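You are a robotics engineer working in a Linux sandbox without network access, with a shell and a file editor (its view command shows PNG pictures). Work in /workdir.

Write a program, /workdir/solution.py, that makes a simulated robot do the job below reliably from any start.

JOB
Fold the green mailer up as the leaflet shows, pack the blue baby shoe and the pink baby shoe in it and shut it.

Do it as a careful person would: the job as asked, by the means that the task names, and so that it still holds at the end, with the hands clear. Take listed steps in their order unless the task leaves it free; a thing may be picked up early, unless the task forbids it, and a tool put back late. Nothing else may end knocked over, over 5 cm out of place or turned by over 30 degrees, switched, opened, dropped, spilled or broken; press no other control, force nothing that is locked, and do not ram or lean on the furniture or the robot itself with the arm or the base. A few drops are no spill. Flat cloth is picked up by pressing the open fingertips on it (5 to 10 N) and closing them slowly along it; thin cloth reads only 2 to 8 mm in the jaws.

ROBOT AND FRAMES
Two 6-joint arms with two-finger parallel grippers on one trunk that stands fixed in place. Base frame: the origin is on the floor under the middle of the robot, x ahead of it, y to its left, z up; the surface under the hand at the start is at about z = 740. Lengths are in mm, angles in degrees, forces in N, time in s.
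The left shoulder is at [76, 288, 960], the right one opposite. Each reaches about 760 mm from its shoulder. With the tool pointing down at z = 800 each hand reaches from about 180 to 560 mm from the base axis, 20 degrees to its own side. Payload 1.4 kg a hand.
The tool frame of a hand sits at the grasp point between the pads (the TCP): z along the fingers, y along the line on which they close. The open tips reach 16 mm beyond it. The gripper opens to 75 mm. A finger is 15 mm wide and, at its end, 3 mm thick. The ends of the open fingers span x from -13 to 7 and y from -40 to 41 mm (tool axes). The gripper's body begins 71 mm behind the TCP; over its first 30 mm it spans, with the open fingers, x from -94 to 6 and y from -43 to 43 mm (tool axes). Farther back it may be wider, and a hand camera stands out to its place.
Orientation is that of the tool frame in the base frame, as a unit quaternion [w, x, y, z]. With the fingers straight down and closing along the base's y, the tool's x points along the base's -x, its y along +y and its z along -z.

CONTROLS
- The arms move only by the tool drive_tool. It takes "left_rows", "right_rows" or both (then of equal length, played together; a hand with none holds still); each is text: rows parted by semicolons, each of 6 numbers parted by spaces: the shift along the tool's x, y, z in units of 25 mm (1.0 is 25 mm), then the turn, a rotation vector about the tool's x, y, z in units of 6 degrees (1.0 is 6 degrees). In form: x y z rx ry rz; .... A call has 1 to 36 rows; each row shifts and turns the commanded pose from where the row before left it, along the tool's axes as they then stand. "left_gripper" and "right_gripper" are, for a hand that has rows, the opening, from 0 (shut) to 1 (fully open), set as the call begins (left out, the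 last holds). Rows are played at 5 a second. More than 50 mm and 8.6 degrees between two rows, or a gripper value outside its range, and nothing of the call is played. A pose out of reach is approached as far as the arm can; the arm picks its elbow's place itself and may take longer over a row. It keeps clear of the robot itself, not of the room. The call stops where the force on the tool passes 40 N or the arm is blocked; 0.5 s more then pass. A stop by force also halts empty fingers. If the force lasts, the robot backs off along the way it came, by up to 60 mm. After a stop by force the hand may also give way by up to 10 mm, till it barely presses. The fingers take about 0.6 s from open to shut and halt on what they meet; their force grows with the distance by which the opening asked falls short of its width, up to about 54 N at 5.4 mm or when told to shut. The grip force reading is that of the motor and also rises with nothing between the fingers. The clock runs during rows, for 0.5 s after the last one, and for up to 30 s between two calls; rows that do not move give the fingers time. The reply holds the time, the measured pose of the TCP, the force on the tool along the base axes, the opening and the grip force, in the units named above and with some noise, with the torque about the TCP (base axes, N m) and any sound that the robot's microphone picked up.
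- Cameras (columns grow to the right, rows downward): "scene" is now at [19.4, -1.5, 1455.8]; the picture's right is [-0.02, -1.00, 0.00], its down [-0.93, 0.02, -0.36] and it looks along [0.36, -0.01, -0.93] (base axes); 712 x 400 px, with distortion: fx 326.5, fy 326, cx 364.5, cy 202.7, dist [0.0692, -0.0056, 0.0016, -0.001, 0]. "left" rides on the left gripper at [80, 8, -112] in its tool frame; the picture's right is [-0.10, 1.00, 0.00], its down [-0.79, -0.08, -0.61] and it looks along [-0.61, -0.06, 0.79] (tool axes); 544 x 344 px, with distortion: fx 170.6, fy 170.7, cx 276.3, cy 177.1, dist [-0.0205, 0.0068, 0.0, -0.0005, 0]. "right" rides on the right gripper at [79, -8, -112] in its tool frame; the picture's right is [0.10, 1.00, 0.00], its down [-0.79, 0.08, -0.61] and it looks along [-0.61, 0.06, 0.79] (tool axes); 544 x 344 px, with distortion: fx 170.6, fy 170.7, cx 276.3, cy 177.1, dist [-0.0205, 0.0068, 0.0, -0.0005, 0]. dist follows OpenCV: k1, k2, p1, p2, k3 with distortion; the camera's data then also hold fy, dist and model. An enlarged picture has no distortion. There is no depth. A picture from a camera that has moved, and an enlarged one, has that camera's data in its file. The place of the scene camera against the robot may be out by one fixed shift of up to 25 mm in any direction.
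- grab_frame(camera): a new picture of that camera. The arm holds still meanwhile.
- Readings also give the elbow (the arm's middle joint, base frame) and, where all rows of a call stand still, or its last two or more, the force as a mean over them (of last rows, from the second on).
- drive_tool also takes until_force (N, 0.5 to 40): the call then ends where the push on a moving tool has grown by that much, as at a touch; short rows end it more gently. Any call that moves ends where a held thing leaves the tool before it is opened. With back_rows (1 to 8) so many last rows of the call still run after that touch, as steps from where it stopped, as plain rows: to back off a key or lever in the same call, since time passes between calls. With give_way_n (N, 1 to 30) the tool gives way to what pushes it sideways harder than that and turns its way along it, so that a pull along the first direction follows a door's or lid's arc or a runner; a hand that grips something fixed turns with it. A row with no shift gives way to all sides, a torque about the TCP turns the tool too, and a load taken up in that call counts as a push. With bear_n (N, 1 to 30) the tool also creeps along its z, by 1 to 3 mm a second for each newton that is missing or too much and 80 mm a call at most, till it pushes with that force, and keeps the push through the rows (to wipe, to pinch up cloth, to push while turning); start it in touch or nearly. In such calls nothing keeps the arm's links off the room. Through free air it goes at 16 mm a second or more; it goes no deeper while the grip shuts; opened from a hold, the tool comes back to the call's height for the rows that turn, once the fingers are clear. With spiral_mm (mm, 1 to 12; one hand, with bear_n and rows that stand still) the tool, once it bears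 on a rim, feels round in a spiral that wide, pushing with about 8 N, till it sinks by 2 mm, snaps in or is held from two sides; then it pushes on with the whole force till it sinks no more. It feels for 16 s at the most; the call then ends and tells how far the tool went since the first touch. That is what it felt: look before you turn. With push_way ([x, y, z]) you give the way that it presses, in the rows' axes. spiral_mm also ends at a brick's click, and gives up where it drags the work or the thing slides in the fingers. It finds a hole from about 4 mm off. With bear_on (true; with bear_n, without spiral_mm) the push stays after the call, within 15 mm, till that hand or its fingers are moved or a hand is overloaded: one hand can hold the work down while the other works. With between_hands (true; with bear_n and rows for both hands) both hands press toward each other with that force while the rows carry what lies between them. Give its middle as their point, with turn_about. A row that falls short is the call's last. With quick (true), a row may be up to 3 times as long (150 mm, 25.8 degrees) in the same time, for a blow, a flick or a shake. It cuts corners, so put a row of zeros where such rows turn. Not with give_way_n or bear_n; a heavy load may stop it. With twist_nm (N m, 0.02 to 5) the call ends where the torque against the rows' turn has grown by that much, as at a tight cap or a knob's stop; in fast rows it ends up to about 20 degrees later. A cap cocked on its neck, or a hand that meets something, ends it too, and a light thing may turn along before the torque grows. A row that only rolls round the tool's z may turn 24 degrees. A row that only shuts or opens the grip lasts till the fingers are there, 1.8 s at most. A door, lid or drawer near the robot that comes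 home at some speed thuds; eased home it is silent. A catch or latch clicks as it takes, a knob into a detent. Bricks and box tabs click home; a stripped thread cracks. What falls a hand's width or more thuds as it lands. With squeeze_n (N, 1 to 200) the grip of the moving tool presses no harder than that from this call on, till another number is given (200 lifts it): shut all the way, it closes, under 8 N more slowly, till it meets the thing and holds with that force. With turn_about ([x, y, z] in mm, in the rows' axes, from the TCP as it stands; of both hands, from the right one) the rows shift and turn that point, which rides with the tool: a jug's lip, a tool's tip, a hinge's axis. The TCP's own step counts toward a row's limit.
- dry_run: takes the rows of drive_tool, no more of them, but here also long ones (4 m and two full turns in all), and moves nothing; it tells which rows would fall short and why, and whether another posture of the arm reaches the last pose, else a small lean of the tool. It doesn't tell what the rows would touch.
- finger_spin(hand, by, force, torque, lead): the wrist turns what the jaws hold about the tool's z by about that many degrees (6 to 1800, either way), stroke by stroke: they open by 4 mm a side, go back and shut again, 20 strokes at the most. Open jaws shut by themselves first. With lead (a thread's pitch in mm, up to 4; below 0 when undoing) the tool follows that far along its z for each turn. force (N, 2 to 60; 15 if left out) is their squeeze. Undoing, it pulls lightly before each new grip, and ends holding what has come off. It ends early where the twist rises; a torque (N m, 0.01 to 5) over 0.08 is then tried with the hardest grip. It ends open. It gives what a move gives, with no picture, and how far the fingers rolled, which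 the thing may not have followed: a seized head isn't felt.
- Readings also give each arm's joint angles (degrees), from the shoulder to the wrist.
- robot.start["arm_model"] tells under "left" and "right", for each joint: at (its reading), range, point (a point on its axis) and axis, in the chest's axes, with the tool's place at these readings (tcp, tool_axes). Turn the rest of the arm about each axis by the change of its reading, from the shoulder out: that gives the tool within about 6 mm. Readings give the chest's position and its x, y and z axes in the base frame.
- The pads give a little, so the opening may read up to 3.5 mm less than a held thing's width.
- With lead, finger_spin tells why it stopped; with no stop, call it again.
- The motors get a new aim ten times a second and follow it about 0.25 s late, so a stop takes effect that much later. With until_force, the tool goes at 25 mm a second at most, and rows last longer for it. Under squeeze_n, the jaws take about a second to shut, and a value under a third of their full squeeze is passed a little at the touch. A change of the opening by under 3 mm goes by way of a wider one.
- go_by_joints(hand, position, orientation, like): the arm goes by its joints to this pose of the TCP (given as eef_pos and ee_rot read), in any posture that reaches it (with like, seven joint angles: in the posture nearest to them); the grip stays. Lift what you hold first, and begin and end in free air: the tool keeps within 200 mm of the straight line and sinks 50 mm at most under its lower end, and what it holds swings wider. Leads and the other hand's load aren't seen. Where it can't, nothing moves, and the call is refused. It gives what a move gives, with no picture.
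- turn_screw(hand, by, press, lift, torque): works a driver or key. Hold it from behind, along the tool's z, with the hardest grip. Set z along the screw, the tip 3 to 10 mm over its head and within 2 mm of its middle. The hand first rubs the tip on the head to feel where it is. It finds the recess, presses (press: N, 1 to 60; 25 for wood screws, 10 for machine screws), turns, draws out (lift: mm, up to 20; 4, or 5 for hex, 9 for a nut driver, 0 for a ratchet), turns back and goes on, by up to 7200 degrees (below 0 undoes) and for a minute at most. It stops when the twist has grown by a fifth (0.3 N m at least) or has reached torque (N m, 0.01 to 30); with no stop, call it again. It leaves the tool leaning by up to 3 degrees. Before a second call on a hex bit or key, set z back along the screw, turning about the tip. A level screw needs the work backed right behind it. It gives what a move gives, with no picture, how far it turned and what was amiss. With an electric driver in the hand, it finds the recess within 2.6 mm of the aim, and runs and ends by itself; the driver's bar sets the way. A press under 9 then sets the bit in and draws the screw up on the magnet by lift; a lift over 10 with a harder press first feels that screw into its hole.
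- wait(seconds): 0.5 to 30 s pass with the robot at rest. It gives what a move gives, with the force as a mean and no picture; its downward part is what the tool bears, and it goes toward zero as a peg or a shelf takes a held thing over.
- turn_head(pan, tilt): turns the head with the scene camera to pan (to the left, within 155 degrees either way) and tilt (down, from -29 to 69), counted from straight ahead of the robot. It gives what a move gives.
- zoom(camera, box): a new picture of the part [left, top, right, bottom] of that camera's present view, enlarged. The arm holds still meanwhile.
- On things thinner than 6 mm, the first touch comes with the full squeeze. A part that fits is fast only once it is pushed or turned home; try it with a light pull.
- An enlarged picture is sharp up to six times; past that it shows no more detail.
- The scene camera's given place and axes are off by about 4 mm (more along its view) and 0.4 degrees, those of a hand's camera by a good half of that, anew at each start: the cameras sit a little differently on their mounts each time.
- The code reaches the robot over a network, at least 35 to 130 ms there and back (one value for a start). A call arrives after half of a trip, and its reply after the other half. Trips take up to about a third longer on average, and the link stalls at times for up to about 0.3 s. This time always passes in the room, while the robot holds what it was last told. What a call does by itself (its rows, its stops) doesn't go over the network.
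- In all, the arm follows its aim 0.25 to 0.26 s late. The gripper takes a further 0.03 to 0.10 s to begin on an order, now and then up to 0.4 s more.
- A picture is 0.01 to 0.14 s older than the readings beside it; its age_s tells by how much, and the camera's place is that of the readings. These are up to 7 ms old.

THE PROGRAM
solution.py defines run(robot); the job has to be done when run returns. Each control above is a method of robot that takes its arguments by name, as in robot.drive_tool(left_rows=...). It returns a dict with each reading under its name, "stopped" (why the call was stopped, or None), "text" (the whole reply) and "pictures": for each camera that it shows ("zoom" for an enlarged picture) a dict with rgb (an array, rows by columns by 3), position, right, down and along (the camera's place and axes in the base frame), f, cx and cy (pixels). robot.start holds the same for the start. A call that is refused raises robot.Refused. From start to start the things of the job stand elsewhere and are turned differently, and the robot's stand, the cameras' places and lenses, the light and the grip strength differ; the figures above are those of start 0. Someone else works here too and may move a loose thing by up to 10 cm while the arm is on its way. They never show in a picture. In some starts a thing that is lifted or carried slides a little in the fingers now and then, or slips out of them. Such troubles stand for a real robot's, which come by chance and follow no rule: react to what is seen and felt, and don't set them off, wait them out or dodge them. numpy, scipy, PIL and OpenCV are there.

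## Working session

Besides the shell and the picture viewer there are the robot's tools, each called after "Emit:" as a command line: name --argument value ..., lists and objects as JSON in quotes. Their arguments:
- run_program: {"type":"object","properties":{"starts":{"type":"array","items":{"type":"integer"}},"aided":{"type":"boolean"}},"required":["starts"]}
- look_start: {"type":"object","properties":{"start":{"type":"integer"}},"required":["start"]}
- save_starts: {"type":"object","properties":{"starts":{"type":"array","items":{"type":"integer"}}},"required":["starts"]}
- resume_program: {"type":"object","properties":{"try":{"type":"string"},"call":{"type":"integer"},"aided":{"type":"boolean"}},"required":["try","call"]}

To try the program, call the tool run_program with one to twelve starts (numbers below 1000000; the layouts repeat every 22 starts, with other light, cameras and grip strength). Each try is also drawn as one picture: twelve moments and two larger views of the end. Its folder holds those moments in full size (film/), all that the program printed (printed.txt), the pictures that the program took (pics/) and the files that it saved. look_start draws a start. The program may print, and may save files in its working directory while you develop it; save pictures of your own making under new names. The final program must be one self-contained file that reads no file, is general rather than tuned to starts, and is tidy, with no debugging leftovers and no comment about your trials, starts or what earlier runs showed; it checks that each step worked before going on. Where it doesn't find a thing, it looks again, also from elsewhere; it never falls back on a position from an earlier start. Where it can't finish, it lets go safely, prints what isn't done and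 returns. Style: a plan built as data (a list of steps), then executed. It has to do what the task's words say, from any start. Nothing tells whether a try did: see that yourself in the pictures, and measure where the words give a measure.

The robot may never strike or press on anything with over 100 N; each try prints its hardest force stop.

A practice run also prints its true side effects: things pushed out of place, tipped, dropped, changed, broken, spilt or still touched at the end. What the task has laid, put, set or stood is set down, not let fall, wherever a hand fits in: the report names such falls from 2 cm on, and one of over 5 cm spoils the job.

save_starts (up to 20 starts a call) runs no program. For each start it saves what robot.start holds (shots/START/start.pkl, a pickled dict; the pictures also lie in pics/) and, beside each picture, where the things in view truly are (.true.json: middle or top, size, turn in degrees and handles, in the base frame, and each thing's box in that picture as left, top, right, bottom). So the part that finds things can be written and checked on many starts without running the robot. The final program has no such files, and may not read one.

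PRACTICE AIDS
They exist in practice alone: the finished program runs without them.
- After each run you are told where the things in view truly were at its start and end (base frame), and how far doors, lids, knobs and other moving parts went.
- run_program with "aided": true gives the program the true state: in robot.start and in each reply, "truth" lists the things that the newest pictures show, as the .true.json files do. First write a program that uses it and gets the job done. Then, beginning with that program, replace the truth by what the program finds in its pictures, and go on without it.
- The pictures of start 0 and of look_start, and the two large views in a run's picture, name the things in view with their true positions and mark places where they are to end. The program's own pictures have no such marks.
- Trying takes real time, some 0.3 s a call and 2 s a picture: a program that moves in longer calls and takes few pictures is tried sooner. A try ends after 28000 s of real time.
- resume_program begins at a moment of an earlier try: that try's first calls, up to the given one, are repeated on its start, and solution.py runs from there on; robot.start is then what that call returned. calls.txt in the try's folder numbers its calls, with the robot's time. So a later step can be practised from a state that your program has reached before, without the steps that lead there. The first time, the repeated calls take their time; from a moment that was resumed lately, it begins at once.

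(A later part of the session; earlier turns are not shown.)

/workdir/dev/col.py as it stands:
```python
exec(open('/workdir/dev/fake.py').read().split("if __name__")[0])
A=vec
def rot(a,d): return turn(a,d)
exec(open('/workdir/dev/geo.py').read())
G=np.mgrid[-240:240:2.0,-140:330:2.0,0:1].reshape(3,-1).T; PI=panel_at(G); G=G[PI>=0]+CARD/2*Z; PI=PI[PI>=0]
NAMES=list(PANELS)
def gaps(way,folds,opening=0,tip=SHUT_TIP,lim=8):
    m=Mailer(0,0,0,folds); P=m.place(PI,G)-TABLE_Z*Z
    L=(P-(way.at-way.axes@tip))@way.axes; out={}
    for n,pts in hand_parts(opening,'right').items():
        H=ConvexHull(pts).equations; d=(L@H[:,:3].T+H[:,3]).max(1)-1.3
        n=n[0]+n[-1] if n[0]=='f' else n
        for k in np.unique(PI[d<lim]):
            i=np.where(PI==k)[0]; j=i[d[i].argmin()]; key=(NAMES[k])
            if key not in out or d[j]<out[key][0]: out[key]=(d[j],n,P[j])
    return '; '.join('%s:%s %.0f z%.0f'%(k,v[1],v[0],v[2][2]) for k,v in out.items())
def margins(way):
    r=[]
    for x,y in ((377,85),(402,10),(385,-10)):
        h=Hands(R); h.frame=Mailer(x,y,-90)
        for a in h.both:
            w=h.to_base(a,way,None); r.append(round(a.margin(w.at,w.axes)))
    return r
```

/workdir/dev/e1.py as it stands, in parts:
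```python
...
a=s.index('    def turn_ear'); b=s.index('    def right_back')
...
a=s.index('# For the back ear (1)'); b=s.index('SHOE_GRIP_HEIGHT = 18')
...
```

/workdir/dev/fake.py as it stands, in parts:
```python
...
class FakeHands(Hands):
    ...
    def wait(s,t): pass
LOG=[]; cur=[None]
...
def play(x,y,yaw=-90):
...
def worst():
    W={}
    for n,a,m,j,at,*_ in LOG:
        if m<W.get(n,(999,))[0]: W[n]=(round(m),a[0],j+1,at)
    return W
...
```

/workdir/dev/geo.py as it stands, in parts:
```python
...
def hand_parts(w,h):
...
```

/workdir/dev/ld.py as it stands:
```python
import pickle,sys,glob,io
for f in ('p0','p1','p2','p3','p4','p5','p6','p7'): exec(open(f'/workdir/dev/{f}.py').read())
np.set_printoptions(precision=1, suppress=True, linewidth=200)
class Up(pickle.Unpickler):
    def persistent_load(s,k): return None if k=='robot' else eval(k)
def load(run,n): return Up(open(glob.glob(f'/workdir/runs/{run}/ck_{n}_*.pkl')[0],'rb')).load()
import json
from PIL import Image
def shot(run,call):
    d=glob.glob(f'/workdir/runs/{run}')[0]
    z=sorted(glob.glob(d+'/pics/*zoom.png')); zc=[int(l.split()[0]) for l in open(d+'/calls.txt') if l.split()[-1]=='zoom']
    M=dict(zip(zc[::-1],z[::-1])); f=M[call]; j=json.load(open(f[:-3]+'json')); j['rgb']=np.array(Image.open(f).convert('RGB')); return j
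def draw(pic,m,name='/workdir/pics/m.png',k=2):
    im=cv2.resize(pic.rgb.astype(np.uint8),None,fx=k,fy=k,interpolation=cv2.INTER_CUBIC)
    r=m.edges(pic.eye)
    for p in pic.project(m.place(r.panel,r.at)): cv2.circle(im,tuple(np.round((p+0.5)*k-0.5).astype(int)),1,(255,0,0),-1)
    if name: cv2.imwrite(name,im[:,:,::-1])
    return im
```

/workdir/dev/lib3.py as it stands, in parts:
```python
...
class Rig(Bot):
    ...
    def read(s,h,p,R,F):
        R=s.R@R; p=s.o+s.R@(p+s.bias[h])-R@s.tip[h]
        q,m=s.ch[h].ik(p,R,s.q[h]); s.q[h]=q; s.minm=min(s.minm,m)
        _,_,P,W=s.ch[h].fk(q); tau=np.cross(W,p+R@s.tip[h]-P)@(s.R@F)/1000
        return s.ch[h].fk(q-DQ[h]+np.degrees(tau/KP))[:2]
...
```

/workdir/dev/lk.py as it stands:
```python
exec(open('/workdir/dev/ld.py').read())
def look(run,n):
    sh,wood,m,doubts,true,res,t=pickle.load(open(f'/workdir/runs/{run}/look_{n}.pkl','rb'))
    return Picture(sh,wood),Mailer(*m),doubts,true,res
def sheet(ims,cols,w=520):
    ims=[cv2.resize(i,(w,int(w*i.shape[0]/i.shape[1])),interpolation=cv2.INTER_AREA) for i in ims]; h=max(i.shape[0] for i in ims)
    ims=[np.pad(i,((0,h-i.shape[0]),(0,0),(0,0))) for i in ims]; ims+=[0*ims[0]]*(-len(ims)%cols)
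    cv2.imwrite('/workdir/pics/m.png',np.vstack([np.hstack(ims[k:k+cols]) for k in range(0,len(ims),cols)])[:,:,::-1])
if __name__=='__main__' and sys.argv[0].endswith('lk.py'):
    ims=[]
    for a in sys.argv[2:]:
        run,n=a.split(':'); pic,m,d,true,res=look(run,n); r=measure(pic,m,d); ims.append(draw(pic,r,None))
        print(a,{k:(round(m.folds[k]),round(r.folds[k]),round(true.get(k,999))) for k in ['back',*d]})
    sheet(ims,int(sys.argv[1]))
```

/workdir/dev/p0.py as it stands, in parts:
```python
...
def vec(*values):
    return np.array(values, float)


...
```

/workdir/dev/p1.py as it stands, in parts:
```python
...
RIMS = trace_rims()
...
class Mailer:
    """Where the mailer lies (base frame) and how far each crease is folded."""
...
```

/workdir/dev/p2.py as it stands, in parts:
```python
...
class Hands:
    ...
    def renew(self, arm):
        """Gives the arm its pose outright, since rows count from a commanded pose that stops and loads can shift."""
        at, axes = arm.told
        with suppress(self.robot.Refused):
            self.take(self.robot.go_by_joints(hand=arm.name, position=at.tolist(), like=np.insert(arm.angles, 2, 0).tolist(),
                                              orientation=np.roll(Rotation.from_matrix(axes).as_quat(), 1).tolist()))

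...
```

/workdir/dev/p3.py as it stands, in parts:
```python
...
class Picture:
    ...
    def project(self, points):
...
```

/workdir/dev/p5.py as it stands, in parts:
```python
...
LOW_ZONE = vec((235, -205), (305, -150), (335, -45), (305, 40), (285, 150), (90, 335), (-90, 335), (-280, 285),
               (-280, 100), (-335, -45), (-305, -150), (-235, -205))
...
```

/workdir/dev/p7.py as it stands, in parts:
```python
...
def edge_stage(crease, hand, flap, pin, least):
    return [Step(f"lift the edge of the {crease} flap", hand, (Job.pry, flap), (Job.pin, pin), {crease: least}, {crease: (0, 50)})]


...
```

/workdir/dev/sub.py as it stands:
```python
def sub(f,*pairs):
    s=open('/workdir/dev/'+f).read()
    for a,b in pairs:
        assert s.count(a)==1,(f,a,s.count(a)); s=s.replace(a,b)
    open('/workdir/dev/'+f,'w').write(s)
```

View /workdir/runs/088_start20/film.png

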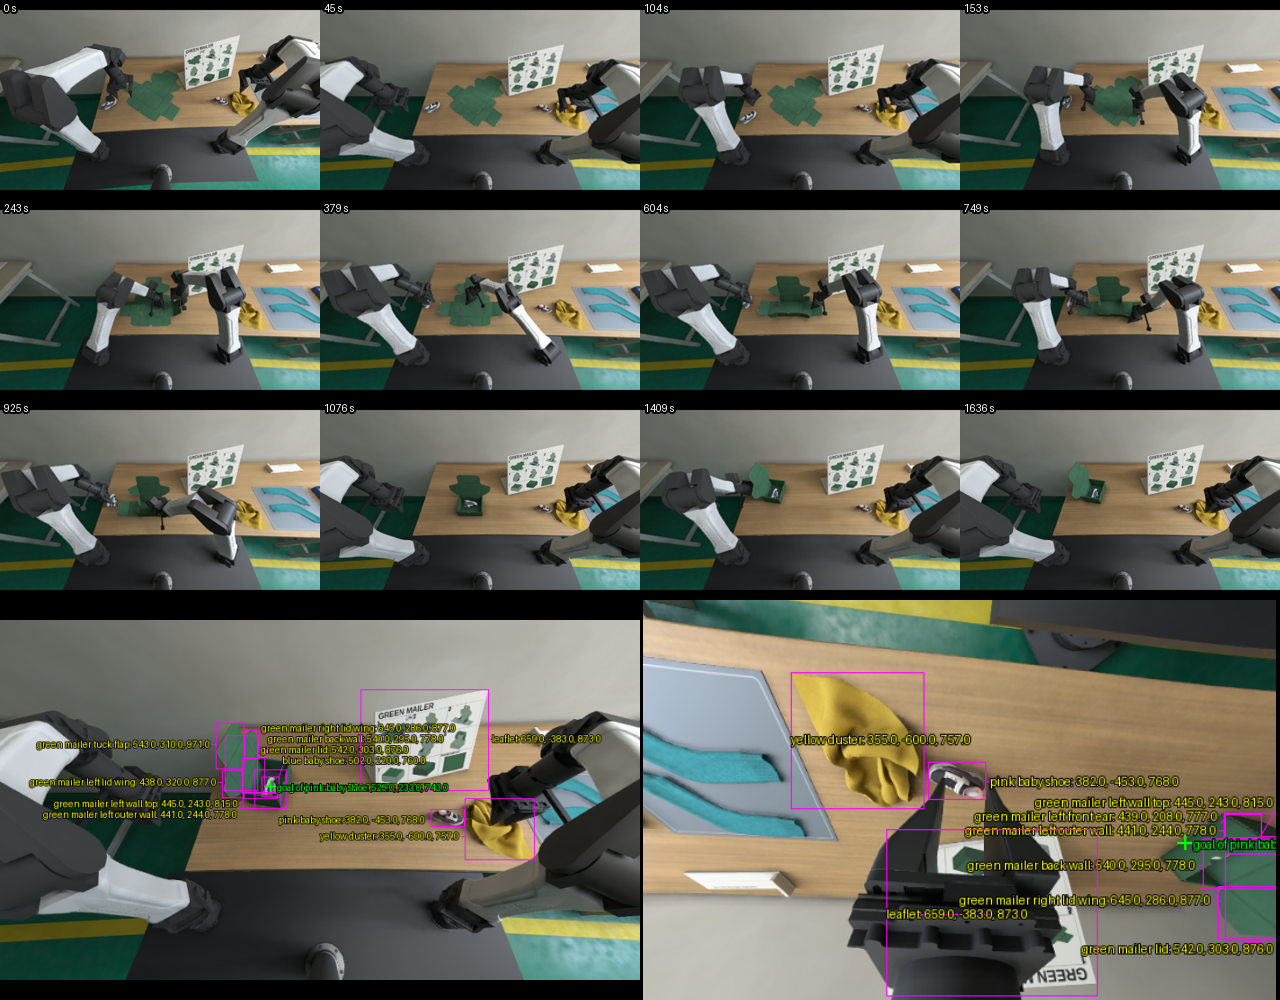

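```bash
cd /workdir/dev; cat fake.py | head -30; cat t18.py; cat p4.py | sed -n 4,80p
```

```text
# offline kinematic stand-in for the robot: runs the fold steps, records IK margins and hand poses
import pickle,sys,time
for f in ('p0','p1','p2','p3','p4','p5','p6','p7'): exec(open(f'/workdir/dev/{f}.py').read())
np.set_printoptions(precision=1, suppress=True, linewidth=200)
S=pickle.load(open('/workdir/shots/12/start.pkl','rb'))
AFTER={'right inner':15,'left inner':15,'left wing':15,'front':30}
class FakeHands(Hands):
    def drive(s,rows,extra):
        for a in s.both:
            if a.name+'_gripper' in extra: a.opening=max(extra[a.name+'_gripper']*75,40 if extra.get('squeeze_n')==20 else 0)
        for a in rows:
            a.angles=a.told_angles; a.reading=a.told; a.force=-a.aim.force+(5*Z if s.aimed(a)[2]<4 and not a.aim.force.any() else 0)
        if extra.get('pace')==4 or True: s.heard+='click'
    def wait(s,t): pass
LOG=[]; cur=[None]
def row_to(self,way):
    q,m=self.true_chain.inverse(way.at-way.axes@self.tip,way.axes,self.told_angles)
    if m>-90: self.told_angles=q
    self.told=self.chain.forward(self.told_angles)[:2]
    j=np.argmin(np.minimum(q-self.chain.limits[:,0],self.chain.limits[:,1]-q))
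    LOG.append((cur[0],self.name,m,j,way.at-way.axes@self.tip,way.axes,self.opening,dict(cur[1].mailer.folds))); return np.zeros(6)
Arm.row_to=row_to
class R: start=S
def play(x,y,yaw=-90):
    LOG.clear(); job=Job(R); job.hands=FakeHands(R); job.mailer=job.hands.frame=Mailer(x,y,yaw); cur[:]=['park',job]; job.park()
    job.look=lambda d=None: setattr(job.hands,'frame',job.mailer)
    for stage in PLAN[4:]:
        for step in stage:
            if not step.hold: continue
            cur[0]=step.name; arm=getattr(job.hands,step.hand)
exec(open('fake.py').read().split("if __name__")[0])
for x,y in ((375,90),(402,10),(380,0)):
    play(x,y); print(x,y)
    for k,v in worst().items():
        if v[0]<14: print('%-55s'%k,*v)
print(Hands(R).left.chain.limits)

Shoe = namedtuple("Shoe", "colour at heading")


def shoe_ring(middle, length, width, height):
    around = np.arange(0, 360, 20)
    return np.column_stack([middle + length * cos(around), width * np.cbrt(sin(around)) * np.abs(sin(around)) ** 0.4,
                            np.full(len(around), height)])


# Points on a shoe, the toe toward +x: the sole's foot and rim, the collar, the instep and the toe cap.
SHOE_HULL = np.vstack([shoe_ring(*ring) for ring in (
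    (0, 54, 22, 3), (0, 55, 22, 14), (-33, 20, 14, 52), (0, 15, 14, 47), (32, 16, 14, 28))])


def is_shoe(tint):
    return (tint[..., 1] < -0.17) & (tint[..., 0] < 0.45)


def redness(tint):
    return tint[..., 1] - tint[..., 0]


def shoe_outline(picture, x, y, heading):
    """Evenly spaced pixels round a shoe's silhouette, and the step of a mm outward at each."""
    at = vec(x, y, TABLE_Z)
    hull = cv2.convexHull(picture.project(SHOE_HULL @ turn(Z, heading).T + at).astype(np.float32))[:, 0]
    hull = np.vstack([hull, hull[:1]])
    run = np.r_[0, np.cumsum(np.linalg.norm(np.diff(hull, axis=0), axis=1))]
    pixels = np.column_stack([np.interp(np.arange(64) / 64 * run[-1], run, column) for column in hull.T])
    out = (np.roll(pixels, -1, 0) - np.roll(pixels, 1, 0))[:, ::-1] * [1, -1]
    scale = picture.focal[0] / max((at - picture.eye) @ picture.axes[:, 2], 100)
    return pixels, out * scale / (np.linalg.norm(out, axis=1)[:, None] + 1e-9)


def fit_shoe(picture, near):
    """The shoe whose silhouette fits the picture best near a point, if any fits."""
    field = cv2.GaussianBlur(is_shoe(picture.tint).astype(np.float32), (0, 0), 1)
    gaps = vec(-14, -7, -2.5, 2.5, 7, 14)

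    def misfit(pose):
        pixels, out = shoe_outline(picture, *pose)
        return 2 * (picture.sample(field, pixels[:, None] + out[:, None] * gaps[:, None]) * np.sign(gaps)).mean()

    def refine(start):
        return minimize(misfit, start, method="Nelder-Mead",
                        options=dict(initial_simplex=start + 8 * np.eye(4, 3), xatol=0.3, fatol=1e-3))

    starts = sorted((vec(near[0] + dx, near[1] + dy, heading) for dx in (-16, 0, 16) for dy in (-16, 0, 16)
                     for heading in range(0, 360, 20)), key=misfit)[:2]
    best = min((refine(start + flip * Z) for start in starts for flip in (0, 180)), key=lambda found: found.fun)
    inside = cv2.fillConvexPoly(np.zeros_like(field), shoe_outline(picture, *best.x)[0].astype(np.int32), 1) * field
    if best.fun > -0.55 or inside.max() < 0.9:
        return None
    bluest, reddest = np.percentile(redness(picture.tint[inside > 0.5]), (5, 95))
    if reddest - bluest < 0.22:
        return None
    return Shoe("pink" if reddest + bluest > -0.88 else "blue", vec(*best.x[:2], TABLE_Z), best.x[2])


def shoe_spots(picture):
    """The places where the picture shows a motley patch of a shoe's size amid the table, the likeliest first."""
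    top = TopView(picture)
    radius = np.hypot(*np.mgrid[-24:25, -24:25]) * top.CELL
    disc, ring = radius < 26, (radius > 72) & (radius < 96)
    patch = is_shoe(top.tint) & top.seen
    share, mean, square = (top.overlap(patch * redness(top.tint) ** power, disc / disc.sum()) + 1e-3 for power in range(3))
    motley = np.clip((square / share - (mean / share) ** 2) / 0.08 ** 2, 0, 1)
    scores = ndimage.gaussian_filter(share * motley * top.overlap(top.table | top.card, ring / ring.sum()), 3)
    peaks = (scores == ndimage.maximum_filter(scores, 21)) & (scores > 0.15)
    spots = top.POINTS[peaks][np.argsort(-scores[peaks])[:4]]
    return spots + (picture.eye - spots) * [1, 1, 0] * 25 / (picture.eye[2] - TABLE_Z)
```

```bash
cd /workdir/dev; sed -n 31,50p fake.py; python3 - <<'E'
from sub import sub
sub('fake.py',("    def wait(s,t): pass\n","    def wait(s,t): pass\n    def renew(s,a): pass\n"),("job.mailer=job.hands.frame=Mailer(x,y,yaw)","job.mailer=job.hands.frame=Mailer(x,y,yaw); job.place=Mailer(x,y,-90)"),
("40 if extra.get('squeeze_n')==20 else 0)","40 if extra.get('squeeze_n')==20 else 9 if extra.get('squeeze_n')==5 else 0)"))
E
cat > t28.py <<'E'
exec(open('col.py').read())
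play(395,20); m=Mailer(395,20,-90)
S_=1.2; im=np.full((int(620*S_),int(840*S_),3),255,np.uint8)
def px(p): return np.column_stack([(p[:,0]+420)*S_,(380-p[:,1])*S_]).astype(np.int32)
names=[]; ext={}
for H,thick in ((85,1),(62,2)):
  masks={}
  for name,arm,_,_,at,axes,w,f in LOG:
    if name=='park': continue
    for part,pts in hand_parts(w,arm).items():
        P=(pts@axes.T+at-m.origin)@m.axes
        if P[:,2].min()>H: continue
        lo,hi=P[P[:,2]<=H],P[P[:,2]>H]
        Q=np.vstack([lo]+[a+(b-a)*(H-a[2])/(b[2]-a[2]) for a in lo for b in hi])
        cv2.fillConvexPoly(masks.setdefault(name,np.zeros(im.shape[:2],np.uint8)),cv2.convexHull(px(Q)),1)
  for k,(name,mk) in enumerate(masks.items()):
    c=tuple(int(x) for x in cv2.applyColorMap(np.uint8([[hash(name)%256]]),cv2.COLORMAP_HSV)[0,0]*0.8) if H==62 else (200,200,200)
    cs=cv2.findContours(mk,cv2.RETR_EXTERNAL,cv2.CHAIN_APPROX_SIMPLE)[0]; cv2.drawContours(im,cs,-1,c,thick)
    if H==62:
        P=np.vstack(cs)[:,0]; p=P[np.argmax(np.linalg.norm(P-px(np.zeros((1,2)))[0],axis=1))]; cv2.putText(im,name.replace('lift the edge of the','pry').replace(' the','')[:22],(max(p[0]-60,0),p[1]),0,0.4,c,1)
cv2.polylines(im,[px(LOW_ZONE)],True,(0,0,0),1)
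for p in px(RIMS.at): cv2.circle(im,tuple(p),1,(0,120,0),-1)
for u in range(-400,401,100):
    for v in range(-200,301,100): cv2.drawMarker(im,tuple(px(np.array([[u,v]]))[0]),(0,0,0),0,8)
cv2.imwrite('/workdir/pics/m.png',im)
for k,v in worst().items():
    if v[0]<14: print('%-55s'%k,*v)
E
python3 t28.py
```

```text
            job.withdraw(arm); job.take_hold(job.hands.other(arm),step.hold); step.work[0](job,arm,*step.work[1:]); job.withdraw(arm)
            new={k:{10:15,9:15,20:30,25:35,70:87,80:88,84:88,78:90,75:91,30:50}[v] for k,v in step.least.items()}
            job.mailer=job.mailer.changed(folds=new)
    return job
def worst():
    W={}
    for n,a,m,j,at,*_ in LOG:
        if m<W.get(n,(999,))[0]: W[n]=(round(m),a[0],j+1,at)
    return W
if __name__=='__main__':
    t=time.time(); play(402,10); print(len(LOG),time.time()-t)
    for k,v in worst().items(): print('%-55s'%k,*v)
park                                                    6 l 4 [ 312.5  119.3 1001.6]
```

View /workdir/pics/m.png

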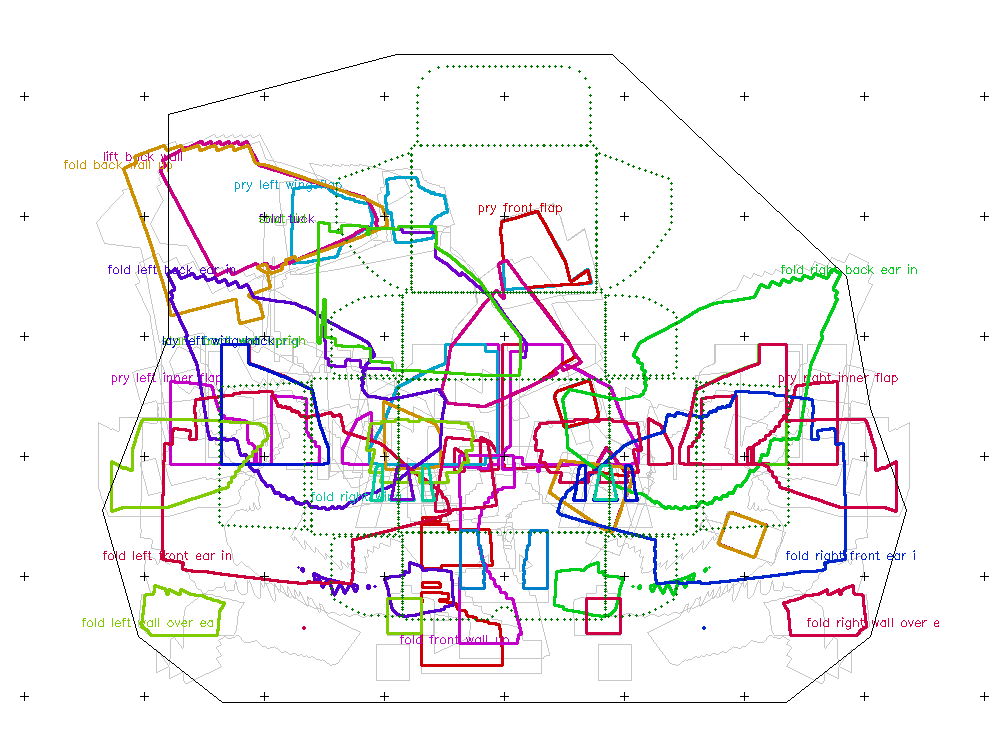

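```bash
cd /workdir/dev; cat > t29.py <<'E'
exec(open('lk.py').read())
ns=sorted(int(f[:-4].split('_')[-1]) for f in glob.glob('/workdir/runs/088_start20/look_*'))[:20]
ims=[]
for n in ns:
    pic=look('088_start20',n)[0]; c=pic.project(vec(448,410,760)).astype(int); im=np.pad(pic.rgb.astype(np.uint8),((200,200),(200,200),(0,0)))[c[1]+130:c[1]+270,c[0]+130:c[0]+270].copy()
    cv2.putText(im,str(n),(2,12),0,0.45,(255,255,0),1); ims.append(im)
sheet(ims,10,130)
E
python3 t29.py; grep -v -e peek -e '^    ' ../runs/088_start20/log.txt | sed -n '14,34p' | cut -c1-44 | tr '\n' ';'
```

```text
  stroke [ 452.1   90.8 -126.9] [ 456.3   80;  stroke [ 458.6   80.3 -104.5] [ 454.    78;  stroke [461.3  80.3 -85.3] [459.   78.  -9;  stroke [446.4  98.1 -87.7] [452.7  91.1 -9;slide the mailer to that place [124 207s] 38;lift the edge of the right inner f [151 247s;lift the edge of the left inner fl [176 289s;lift the edge of the left wing fla [203 334s;  FAILED lift the edge of the front flap :: ;lift the edge of the front flap [247 412s] 3;lift the back wall [267 452s] 388,97,-90 d(1;fold the back wall up [284 506s] 388,98,-90 ;fold the front wall up [292 545s] 390,99,-91;fold the left back ear in [299 581s] 390,99,;stand the back wall upright [305 605s] 390,9;fold the left front ear in [312 639s] 389,99;fold the right back ear in [328 690s] 389,99;stand the back wall upright [342 725s] 389,1;fold the right front ear in [358 772s] 389,9;stand the front wall upright [372 812s] 389,;fold the right wall over the ears  [418 897s;
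```

View /workdir/pics/m.png

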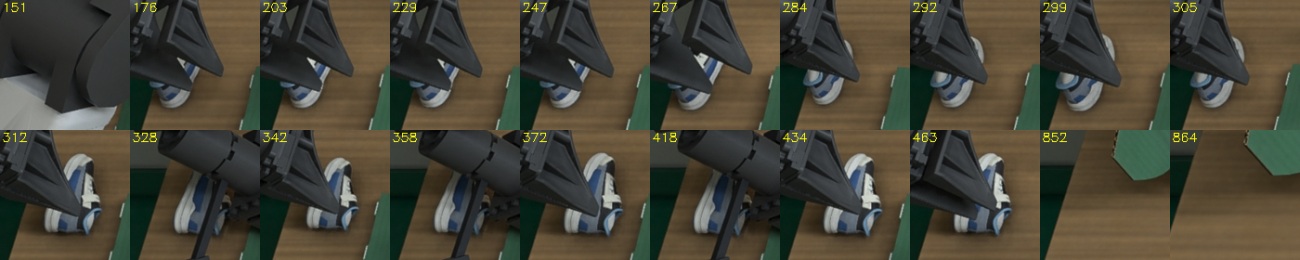

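```bash
cd /workdir/dev; wc -l p*.py; cat p7.py; cat x.py; cat d1.py; cat build.py
```

```text
    86 p0.py
   138 p1.py
   115 p1_old.py
   279 p2.py
   249 p2_old.py
   198 p3.py
   141 p3_old.py
    75 p4.py
   198 p5.py
    62 p5_old.py
   638 p6.py
   117 p7.py
     9 pic.py
  2305 total


# ---------------------------------------------------------------- the plan

# work: what one hand does; hold: how the other hand holds the mailer meanwhile; least and most: the angles that creases
# have once the step is done; watch: the creases that may move in it, each with the span that it may move in; enough: the
# share of those angles with which the work can go on.
Step = namedtuple("Step", "name hand work hold least watch most enough", defaults=(None, {}, None, {}, 0.9))

WALLS = {"back": (20, 105), "front": (10, 105), "lid": (-10, 25), "left wing": (-25, 100)}
LID = {"lid": (-10, 25), "left wing": (-25, 110), "right wing": (-10, 110), "tuck": (-5, 80)}
NEAR_SIDE, CLAMP = (Job.pin, ON_NEAR_SIDE), (Job.clamp,)


def ears(side):
    return {f"{side} front ear": (-20, 110), f"{side} back ear": (-20, 110)}


def edge_stage(crease, hand, flap, pin, least):
    return [Step(f"lift the edge of the {crease} flap", hand, (Job.pry, flap), (Job.pin, pin), {crease: least}, {crease: (0, 50)})]


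def wall_stage(wall, work):
    watch = {**WALLS, f"left {wall} ear": (-20, 5), f"right {wall} ear": (-20, 5)}
    return [Step(f"fold the {wall} wall up", "left", (work,), NEAR_SIDE, {wall: 70}, watch)]


def upright_steps(side, hold, least):
    return [Step("stand the back wall upright", "left", (Job.right_back,), NEAR_SIDE, {"back": least}, WALLS, enough=0.75),
            Step("stand the front wall upright", side, (Job.right_front,), hold, {"front": least}, WALLS, enough=0.75)]


def ear_stage(side):
    watch = {**WALLS, **ears(side)}
    turns = [Step(f"fold the {side} {ear.wall} ear in", side, (Job.turn_ear, ear), NEAR_SIDE,
                  {f"{side} {ear.wall} ear": 80}, watch) for ear in (BACK_EAR, FRONT_EAR)]
    return [step for work in turns for step in (*upright_steps(side, NEAR_SIDE, 80), work)]


def side_step(side, hold):
    return Step(f"fold the {side} wall over the ears until it clicks", side, (Job.roll_side,), hold,
                {f"{side} outer": 78, f"{side} top": 78}, {**WALLS, f"{side} outer": (0, 100), f"{side} inner": (0, 130)})


# Each stage is a list of steps. Steps that are done already are passed over; a stage that fails is begun again.
PLAN = [
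    [Step("find the mailer", None, (Job.survey,))],
    [Step("learn the right arm's errors", "right", (Job.calibrate,))],
    [Step("learn the left arm's errors", "left", (Job.calibrate,))],
    [Step("find the shoes and a place to work", None, (Job.plan_room,)),
     Step("set aside the shoes that are in the way", None, (Job.clear_way,)),
     Step("slide the mailer to that place", None, (Job.slide_blank,))],
] + [[Step("keep the mailer in its place", None, (Job.centre,)), *stage] for stage in (
    edge_stage("right inner", "right", INNER_EDGE, ON_FAR_SIDE, 10),
    edge_stage("left inner", "left", INNER_EDGE, ON_FAR_SIDE, 10),
    edge_stage("left wing", "left", WING_EDGE, ON_LID, 9),
    edge_stage("front", "left", FRONT_EDGE, ON_BASE_REAR, 20),
    [Step("lift the back wall", "left", (Job.lift_back,), (Job.pin, ON_BASE), {"back": 25}, {**WALLS, "back": (0, 70)})],
    wall_stage("back", Job.fold_back),
    wall_stage("front", Job.fold_front),
    ear_stage("left"),
    ear_stage("right"),
    [*upright_steps("left", NEAR_SIDE, 84), side_step("right", (Job.pin, IN_BOX))],
    [Step("lay the left wing back", "left", (Job.lay_wing,), CLAMP, {}, WALLS, {"left wing": 6}),
     side_step("left", CLAMP)],
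    [Step("pack the blue shoe", None, (Job.pack, "blue"))],
    [Step("pack the pink shoe", None, (Job.pack, "pink"))],
    [Step("fold the left wing", "left", (Job.fold_wing,), CLAMP, {"left wing": 75}, LID)],
    [Step("fold the right wing", "right", (Job.fold_wing,), CLAMP, {"right wing": 75}, LID)],
    [Step("fold the tuck", "right", (Job.fold_tuck,), (Job.back_up,), {"tuck": 30}, LID)],
)] + [
    [Step("shut the lid", "right", (Job.shut_lid,), (Job.back_up,), {"lid": 84}, {"lid": (0, 98)})],
]
ATTEMPTS = 5


def is_done(job, step, share=1.0):
    folds = job.mailer.folds
    return (all(folds[crease] >= share * least for crease, least in step.least.items())
            and all(folds[crease] * share <= most for crease, most in step.most.items()))


def carry_out(job, step):
    arm = step.hand and getattr(job.hands, step.hand)
    if step.hold:
        job.withdraw(arm)
        job.take_hold(job.hands.other(arm), step.hold)
    step.work[0](job, arm, *step.work[1:])
    if step.hold:
        job.withdraw(arm)
        job.look(step.watch)
    if not is_done(job, step, step.enough):
        raise FellShort("it measures " + ", ".join(f"{crease} {job.mailer.folds[crease]:.0f} degrees"
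                                                   for crease in {**step.least, **step.most}))


def run_stage(job, stage):
    for _ in range(ATTEMPTS):
        try:
            for step in stage:
                if not (step.hold and is_done(job, step)):
                    carry_out(job, step)
            return True
        except Failed as trouble:
            print(f"Trouble in the step '{step.name}': {trouble}.")
            if not isinstance(trouble, FellShort):
                job.recover(step.watch)
    return False


def run(robot):
    job = Job(robot)
    for number, stage in enumerate(PLAN):
        if not run_stage(job, stage):
            print("Not done: " + "; ".join(later[-1].name for later in PLAN[number:]) + ".")
            break
    job.clear_hands()
ATTEMPTS=3; KEEP_GOING=True
def _w(r,h,s):
    fn=[f.name for f in traceback.extract_stack()]
    if {'fold_wing'}&set(fn):
        j=DEVJOB[0]; peek(j,'held'); [st(j,a) for a in h.both if a not in j.holds]
hook(Hands,'wait',_w)
def _after_move(r,h,*a,**k):
    fn=[f.name for f in traceback.extract_stack()]
    for n in ('fold_tuck','shut_lid'):
        if n in fn and 'withdraw' not in fn:
            j=DEVJOB[0]; j.eyes.mailer_view(j.mailer); T=j.robot.truth
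            with open('lid.txt','a') as f: print(j.robot.n,n,{abbr(short(k)):round(v['now']) for k,v in T.items() if 'now' in v and k in j.robot.fresh and any(w in k for w in('lid','tuck','back wall'))},T['green mailer']['centre'][:2],T['green mailer']['yaw'],file=f)
hook(Hands,'move_together',_after_move)
_run_stage=run_stage
def run_stage(job,stage):
    global ATTEMPTS
    ATTEMPTS=2 if [s is stage for s in PLAN].index(True)>=17 else 4
    return _run_stage(job,stage)


# ---- dev hooks
import pickle, io, base64, zlib, traceback, time
np.set_printoptions(precision=1, suppress=True, linewidth=200)
class Tap:
    def __init__(s, robot, n=0): s.r=robot; s.n=n; s.start=robot.start; s.Refused=robot.Refused; s.t=0; s.truth={t['name']:t for t in robot.start.get('truth',[])}; s.fresh=set()
    def __getattr__(s,name):
        f=getattr(s.r,name)
        def call(**k):
            r=f(**k); s.n+=1; s.t=r.get('time',s.t)
            if r.get('truth') and r.get('pictures'): s.truth.update({t['name']:t for t in r['truth']}); s.fresh={t['name'] for t in r['truth']}
            return r
        return call
class Pk(pickle.Pickler):
    def persistent_id(s,o):
        if isinstance(o,Tap): return 'robot'
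        if isinstance(o,np.ndarray) and o.size>50000 and o.dtype==np.float32: return 'None'
        if isinstance(o,type) and globals().get(o.__name__) is o and not o.__module__.startswith(('numpy','scipy')): return o.__name__
        if callable(o) and getattr(o,'__qualname__','').startswith('Job.'): return o.__qualname__
def ck(job,name):
    with open(f'ck_{name}_{job.robot.n}.pkl','wb') as f: Pk(f).dump(job)
def unck(robot):
    tap=Tap(robot,RESUME[1])
    class Up(pickle.Unpickler):
        def persistent_load(s,k): return tap if k=='robot' else eval(k)
    job=Up(io.BytesIO(zlib.decompress(base64.b64decode(RESUME[2])))).load()
    job.__dict__.setdefault('place',blank_at(job.route[-1]) if job.route is not None else Mailer(*HOME,-90))
    job.packed=set(job.packed)
    for a,h in job.holds.items(): job.holds[a]=next(s.hold for st in PLAN for s in st if s.hold and repr(s.hold)==repr(h))
    return job
def short(n):
    n=n.replace('green mailer ','').replace(' wall','').replace('lid wing','wing')
    return 'tuck' if 'tuck' in n else n
def abbr(n):
    w=n.split(); return ''.join(x[0].upper() for x in w[:-1])+w[-1][:3]
def log(*a):
    with open('log.txt','a') as f: print(*a,file=f)
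def state(job,watch=()):
    m=job.mailer; T=job.robot.truth; t=T.get('green mailer'); s='[%d %.0fs]'%(job.robot.n,job.robot.t)
    if m: s+=' %.0f,%.0f,%.0f'%(m.x,m.y,m.yaw)
    if m and t: s+=' d(%.0f,%.0f,%.0f)'%(m.x-t['centre'][0],m.y-t['centre'][1],wrap(m.yaw-t['yaw']))+(' tilt%s'%t['tilt'] if t.get('tilt') else '')
    true={short(k):v['now'] for k,v in T.items() if 'now' in v}; last=job.__dict__.setdefault('dev_last',{})
    for n in (m.folds if m else ()):
        pair=(m.folds[n],true.get(n,m.folds[n]))
        if np.abs(np.subtract(pair,last.get(n,(0,0)))).max()>2.5: last[n]=pair; s+=' %s=%.0f/%.0f'%(abbr(n),*pair)
    return s
def st(job,arm,say=''):
    h=job.hands; log('    [%d]'%job.robot.n,say,arm.name[0],'aim',h.aimed(arm),'err',h.where(arm)-h.aimed(arm),'F',h.felt(arm),'w%.0f'%arm.opening)
def peek(job,say=''):
    job.eyes.mailer_view(job.mailer); log('    peek',say,state(job))
def hook(cls,name,after=None,before=None):
    f=getattr(cls,name)
    def g(*a,**k):
        if before: before(*a,**k)
        r=f(*a,**k)
        if after: after(r,*a,**k)
        return r
    g.__qualname__=f.__qualname__+'_'; setattr(cls,name,g)
_carry_out=carry_out
def carry_out(job,step):
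    n0=job.robot.n
    try: _carry_out(job,step)
    except Failed as e:
        log('  FAILED',step.name,'::',str(e)[:150],[f.name+':%d'%f.lineno for f in traceback.extract_tb(e.__traceback__)][2:-1],state(job))
        if not isinstance(e,FellShort):
            for a in job.hands.both: st(job,a)
            if job.mailer: peek(job)
        raise
    if step.work[0].__name__!='centre' or job.robot.n>n0: log(step.name[:34],state(job))
_arm_errors=arm_errors
def arm_errors(arm,s,b):
    r=_arm_errors(arm,s,b); arm.dev_fit=np.array(r[1]); return r
hook(Arm,'allow_for',lambda r,a,e: log('  errors',e,'misfit',a.dev_fit))
hook(Room,'route',lambda r,s,b,g,sh: log('  front',s.front,'left',s.left,'route',r.round().tolist(),'gap',round(s.gap(s.swept(r))),[(x.colour,x.at[:2].round().tolist(),round(x.heading)) for x in sh]))
hook(Job,'stroke',lambda r,j,g: log('  stroke',g,pose_of(j.mailer)))
hook(Job,'pick_up',lambda r,j,a,c: (log('  picked',r.at,round(r.heading),j.robot.truth.get(c+' baby shoe',{}).get('centre')),st(j,a)))
hook(Job,'set_down',lambda r,j,a,f: log('  set down',a.aim.at))
def run(robot):
    job=unck(robot) if RESUME else Job(Tap(robot))
    first=int(RESUME[0]) if RESUME else 0; DEVJOB.append(job)
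    globals().get('prepare',lambda j:0)(job)
    for number,stage in list(enumerate(PLAN))[first:LAST]:
        if not run_stage(job,stage):
            print('gave up at',number)
            if not(KEEP_GOING and number>=15): break
        ck(job,number+1)
    else:
        if LAST is not None: return
    job.clear_hands()
_take=Hands.take
def take(s,reply):
    _take(s,reply)
    fn=[f.name for f in traceback.extract_stack() if f.name in Job.__dict__ or f.name in('touch','press','settle','grip')]
    with open('trace.txt','a') as f:
        print(s.robot.n,'%.1f'%s.robot.t,'>'.join(fn[-2:]),*[f'| {a.name[0]} {s.aimed(a)} e{s.where(a)-s.aimed(a)} F{s.felt(a)} w{a.opening:.0f} q{a.angles.round().astype(int)}'.replace('[ ','[').replace('[ ','[') for a in s.both],reply.get('stopped') or '',' '.join(l for l in reply['text'].splitlines() if 'heard' in l),file=f)
Hands.take=take
_measure=measure
def measure(pic,m,doubts):
    t0=time.process_time(); r=_measure(pic,m,doubts)
    if doubts and DEVJOB:
        tap=DEVJOB[0].robot; true={short(k):v['now'] for k,v in tap.truth.items() if 'now' in v and k in tap.fresh}
        sh=dict(rgb=pic.rgb.astype(np.uint8),position=pic.eye,right=pic.axes[:,0],down=pic.axes[:,1],along=pic.axes[:,2],f=pic.focal[0],cx=pic.centre[0],cy=pic.centre[1])
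        with open(f'look_{tap.n}.pkl','wb') as f: pickle.dump((sh,pic.wood,(m.x,m.y,m.yaw,m.folds),doubts,true,r.folds,time.process_time()-t0),f)
    return r
DEVJOB=[]; KEEP_GOING=False
#!/usr/bin/env python3
# build.py final | build.py LAST [run stage] : dev build (extra hooks in x.py)
import sys,glob,zlib,base64,subprocess,os
src=''.join(open(f'/workdir/dev/p{k}.py').read() for k in range(8))
if sys.argv[1]!='final':
    r='None'
    if len(sys.argv)>2:
        run,name=sys.argv[2:4]; fs=sorted(glob.glob(f'/workdir/runs/{run}*/ck_{name}_*.pkl')); assert len(fs)==1,fs
        f=fs[0]; n=int(f[:-4].split('_')[-1]); r=repr((name,n,base64.b64encode(zlib.compress(open(f,'rb').read())).decode()))
        print('try',f.split('/')[-2],'call',n)
    src+=open('/workdir/dev/d1.py').read()+open('/workdir/dev/x.py').read()+f'\nLAST={sys.argv[1]}\nRESUME={r}\n'
open('/workdir/solution.py','w').write(src)
subprocess.run('python3 -m py_compile /workdir/solution.py; python3 -m pyflakes /workdir/solution.py 2>/dev/null',shell=True)
```

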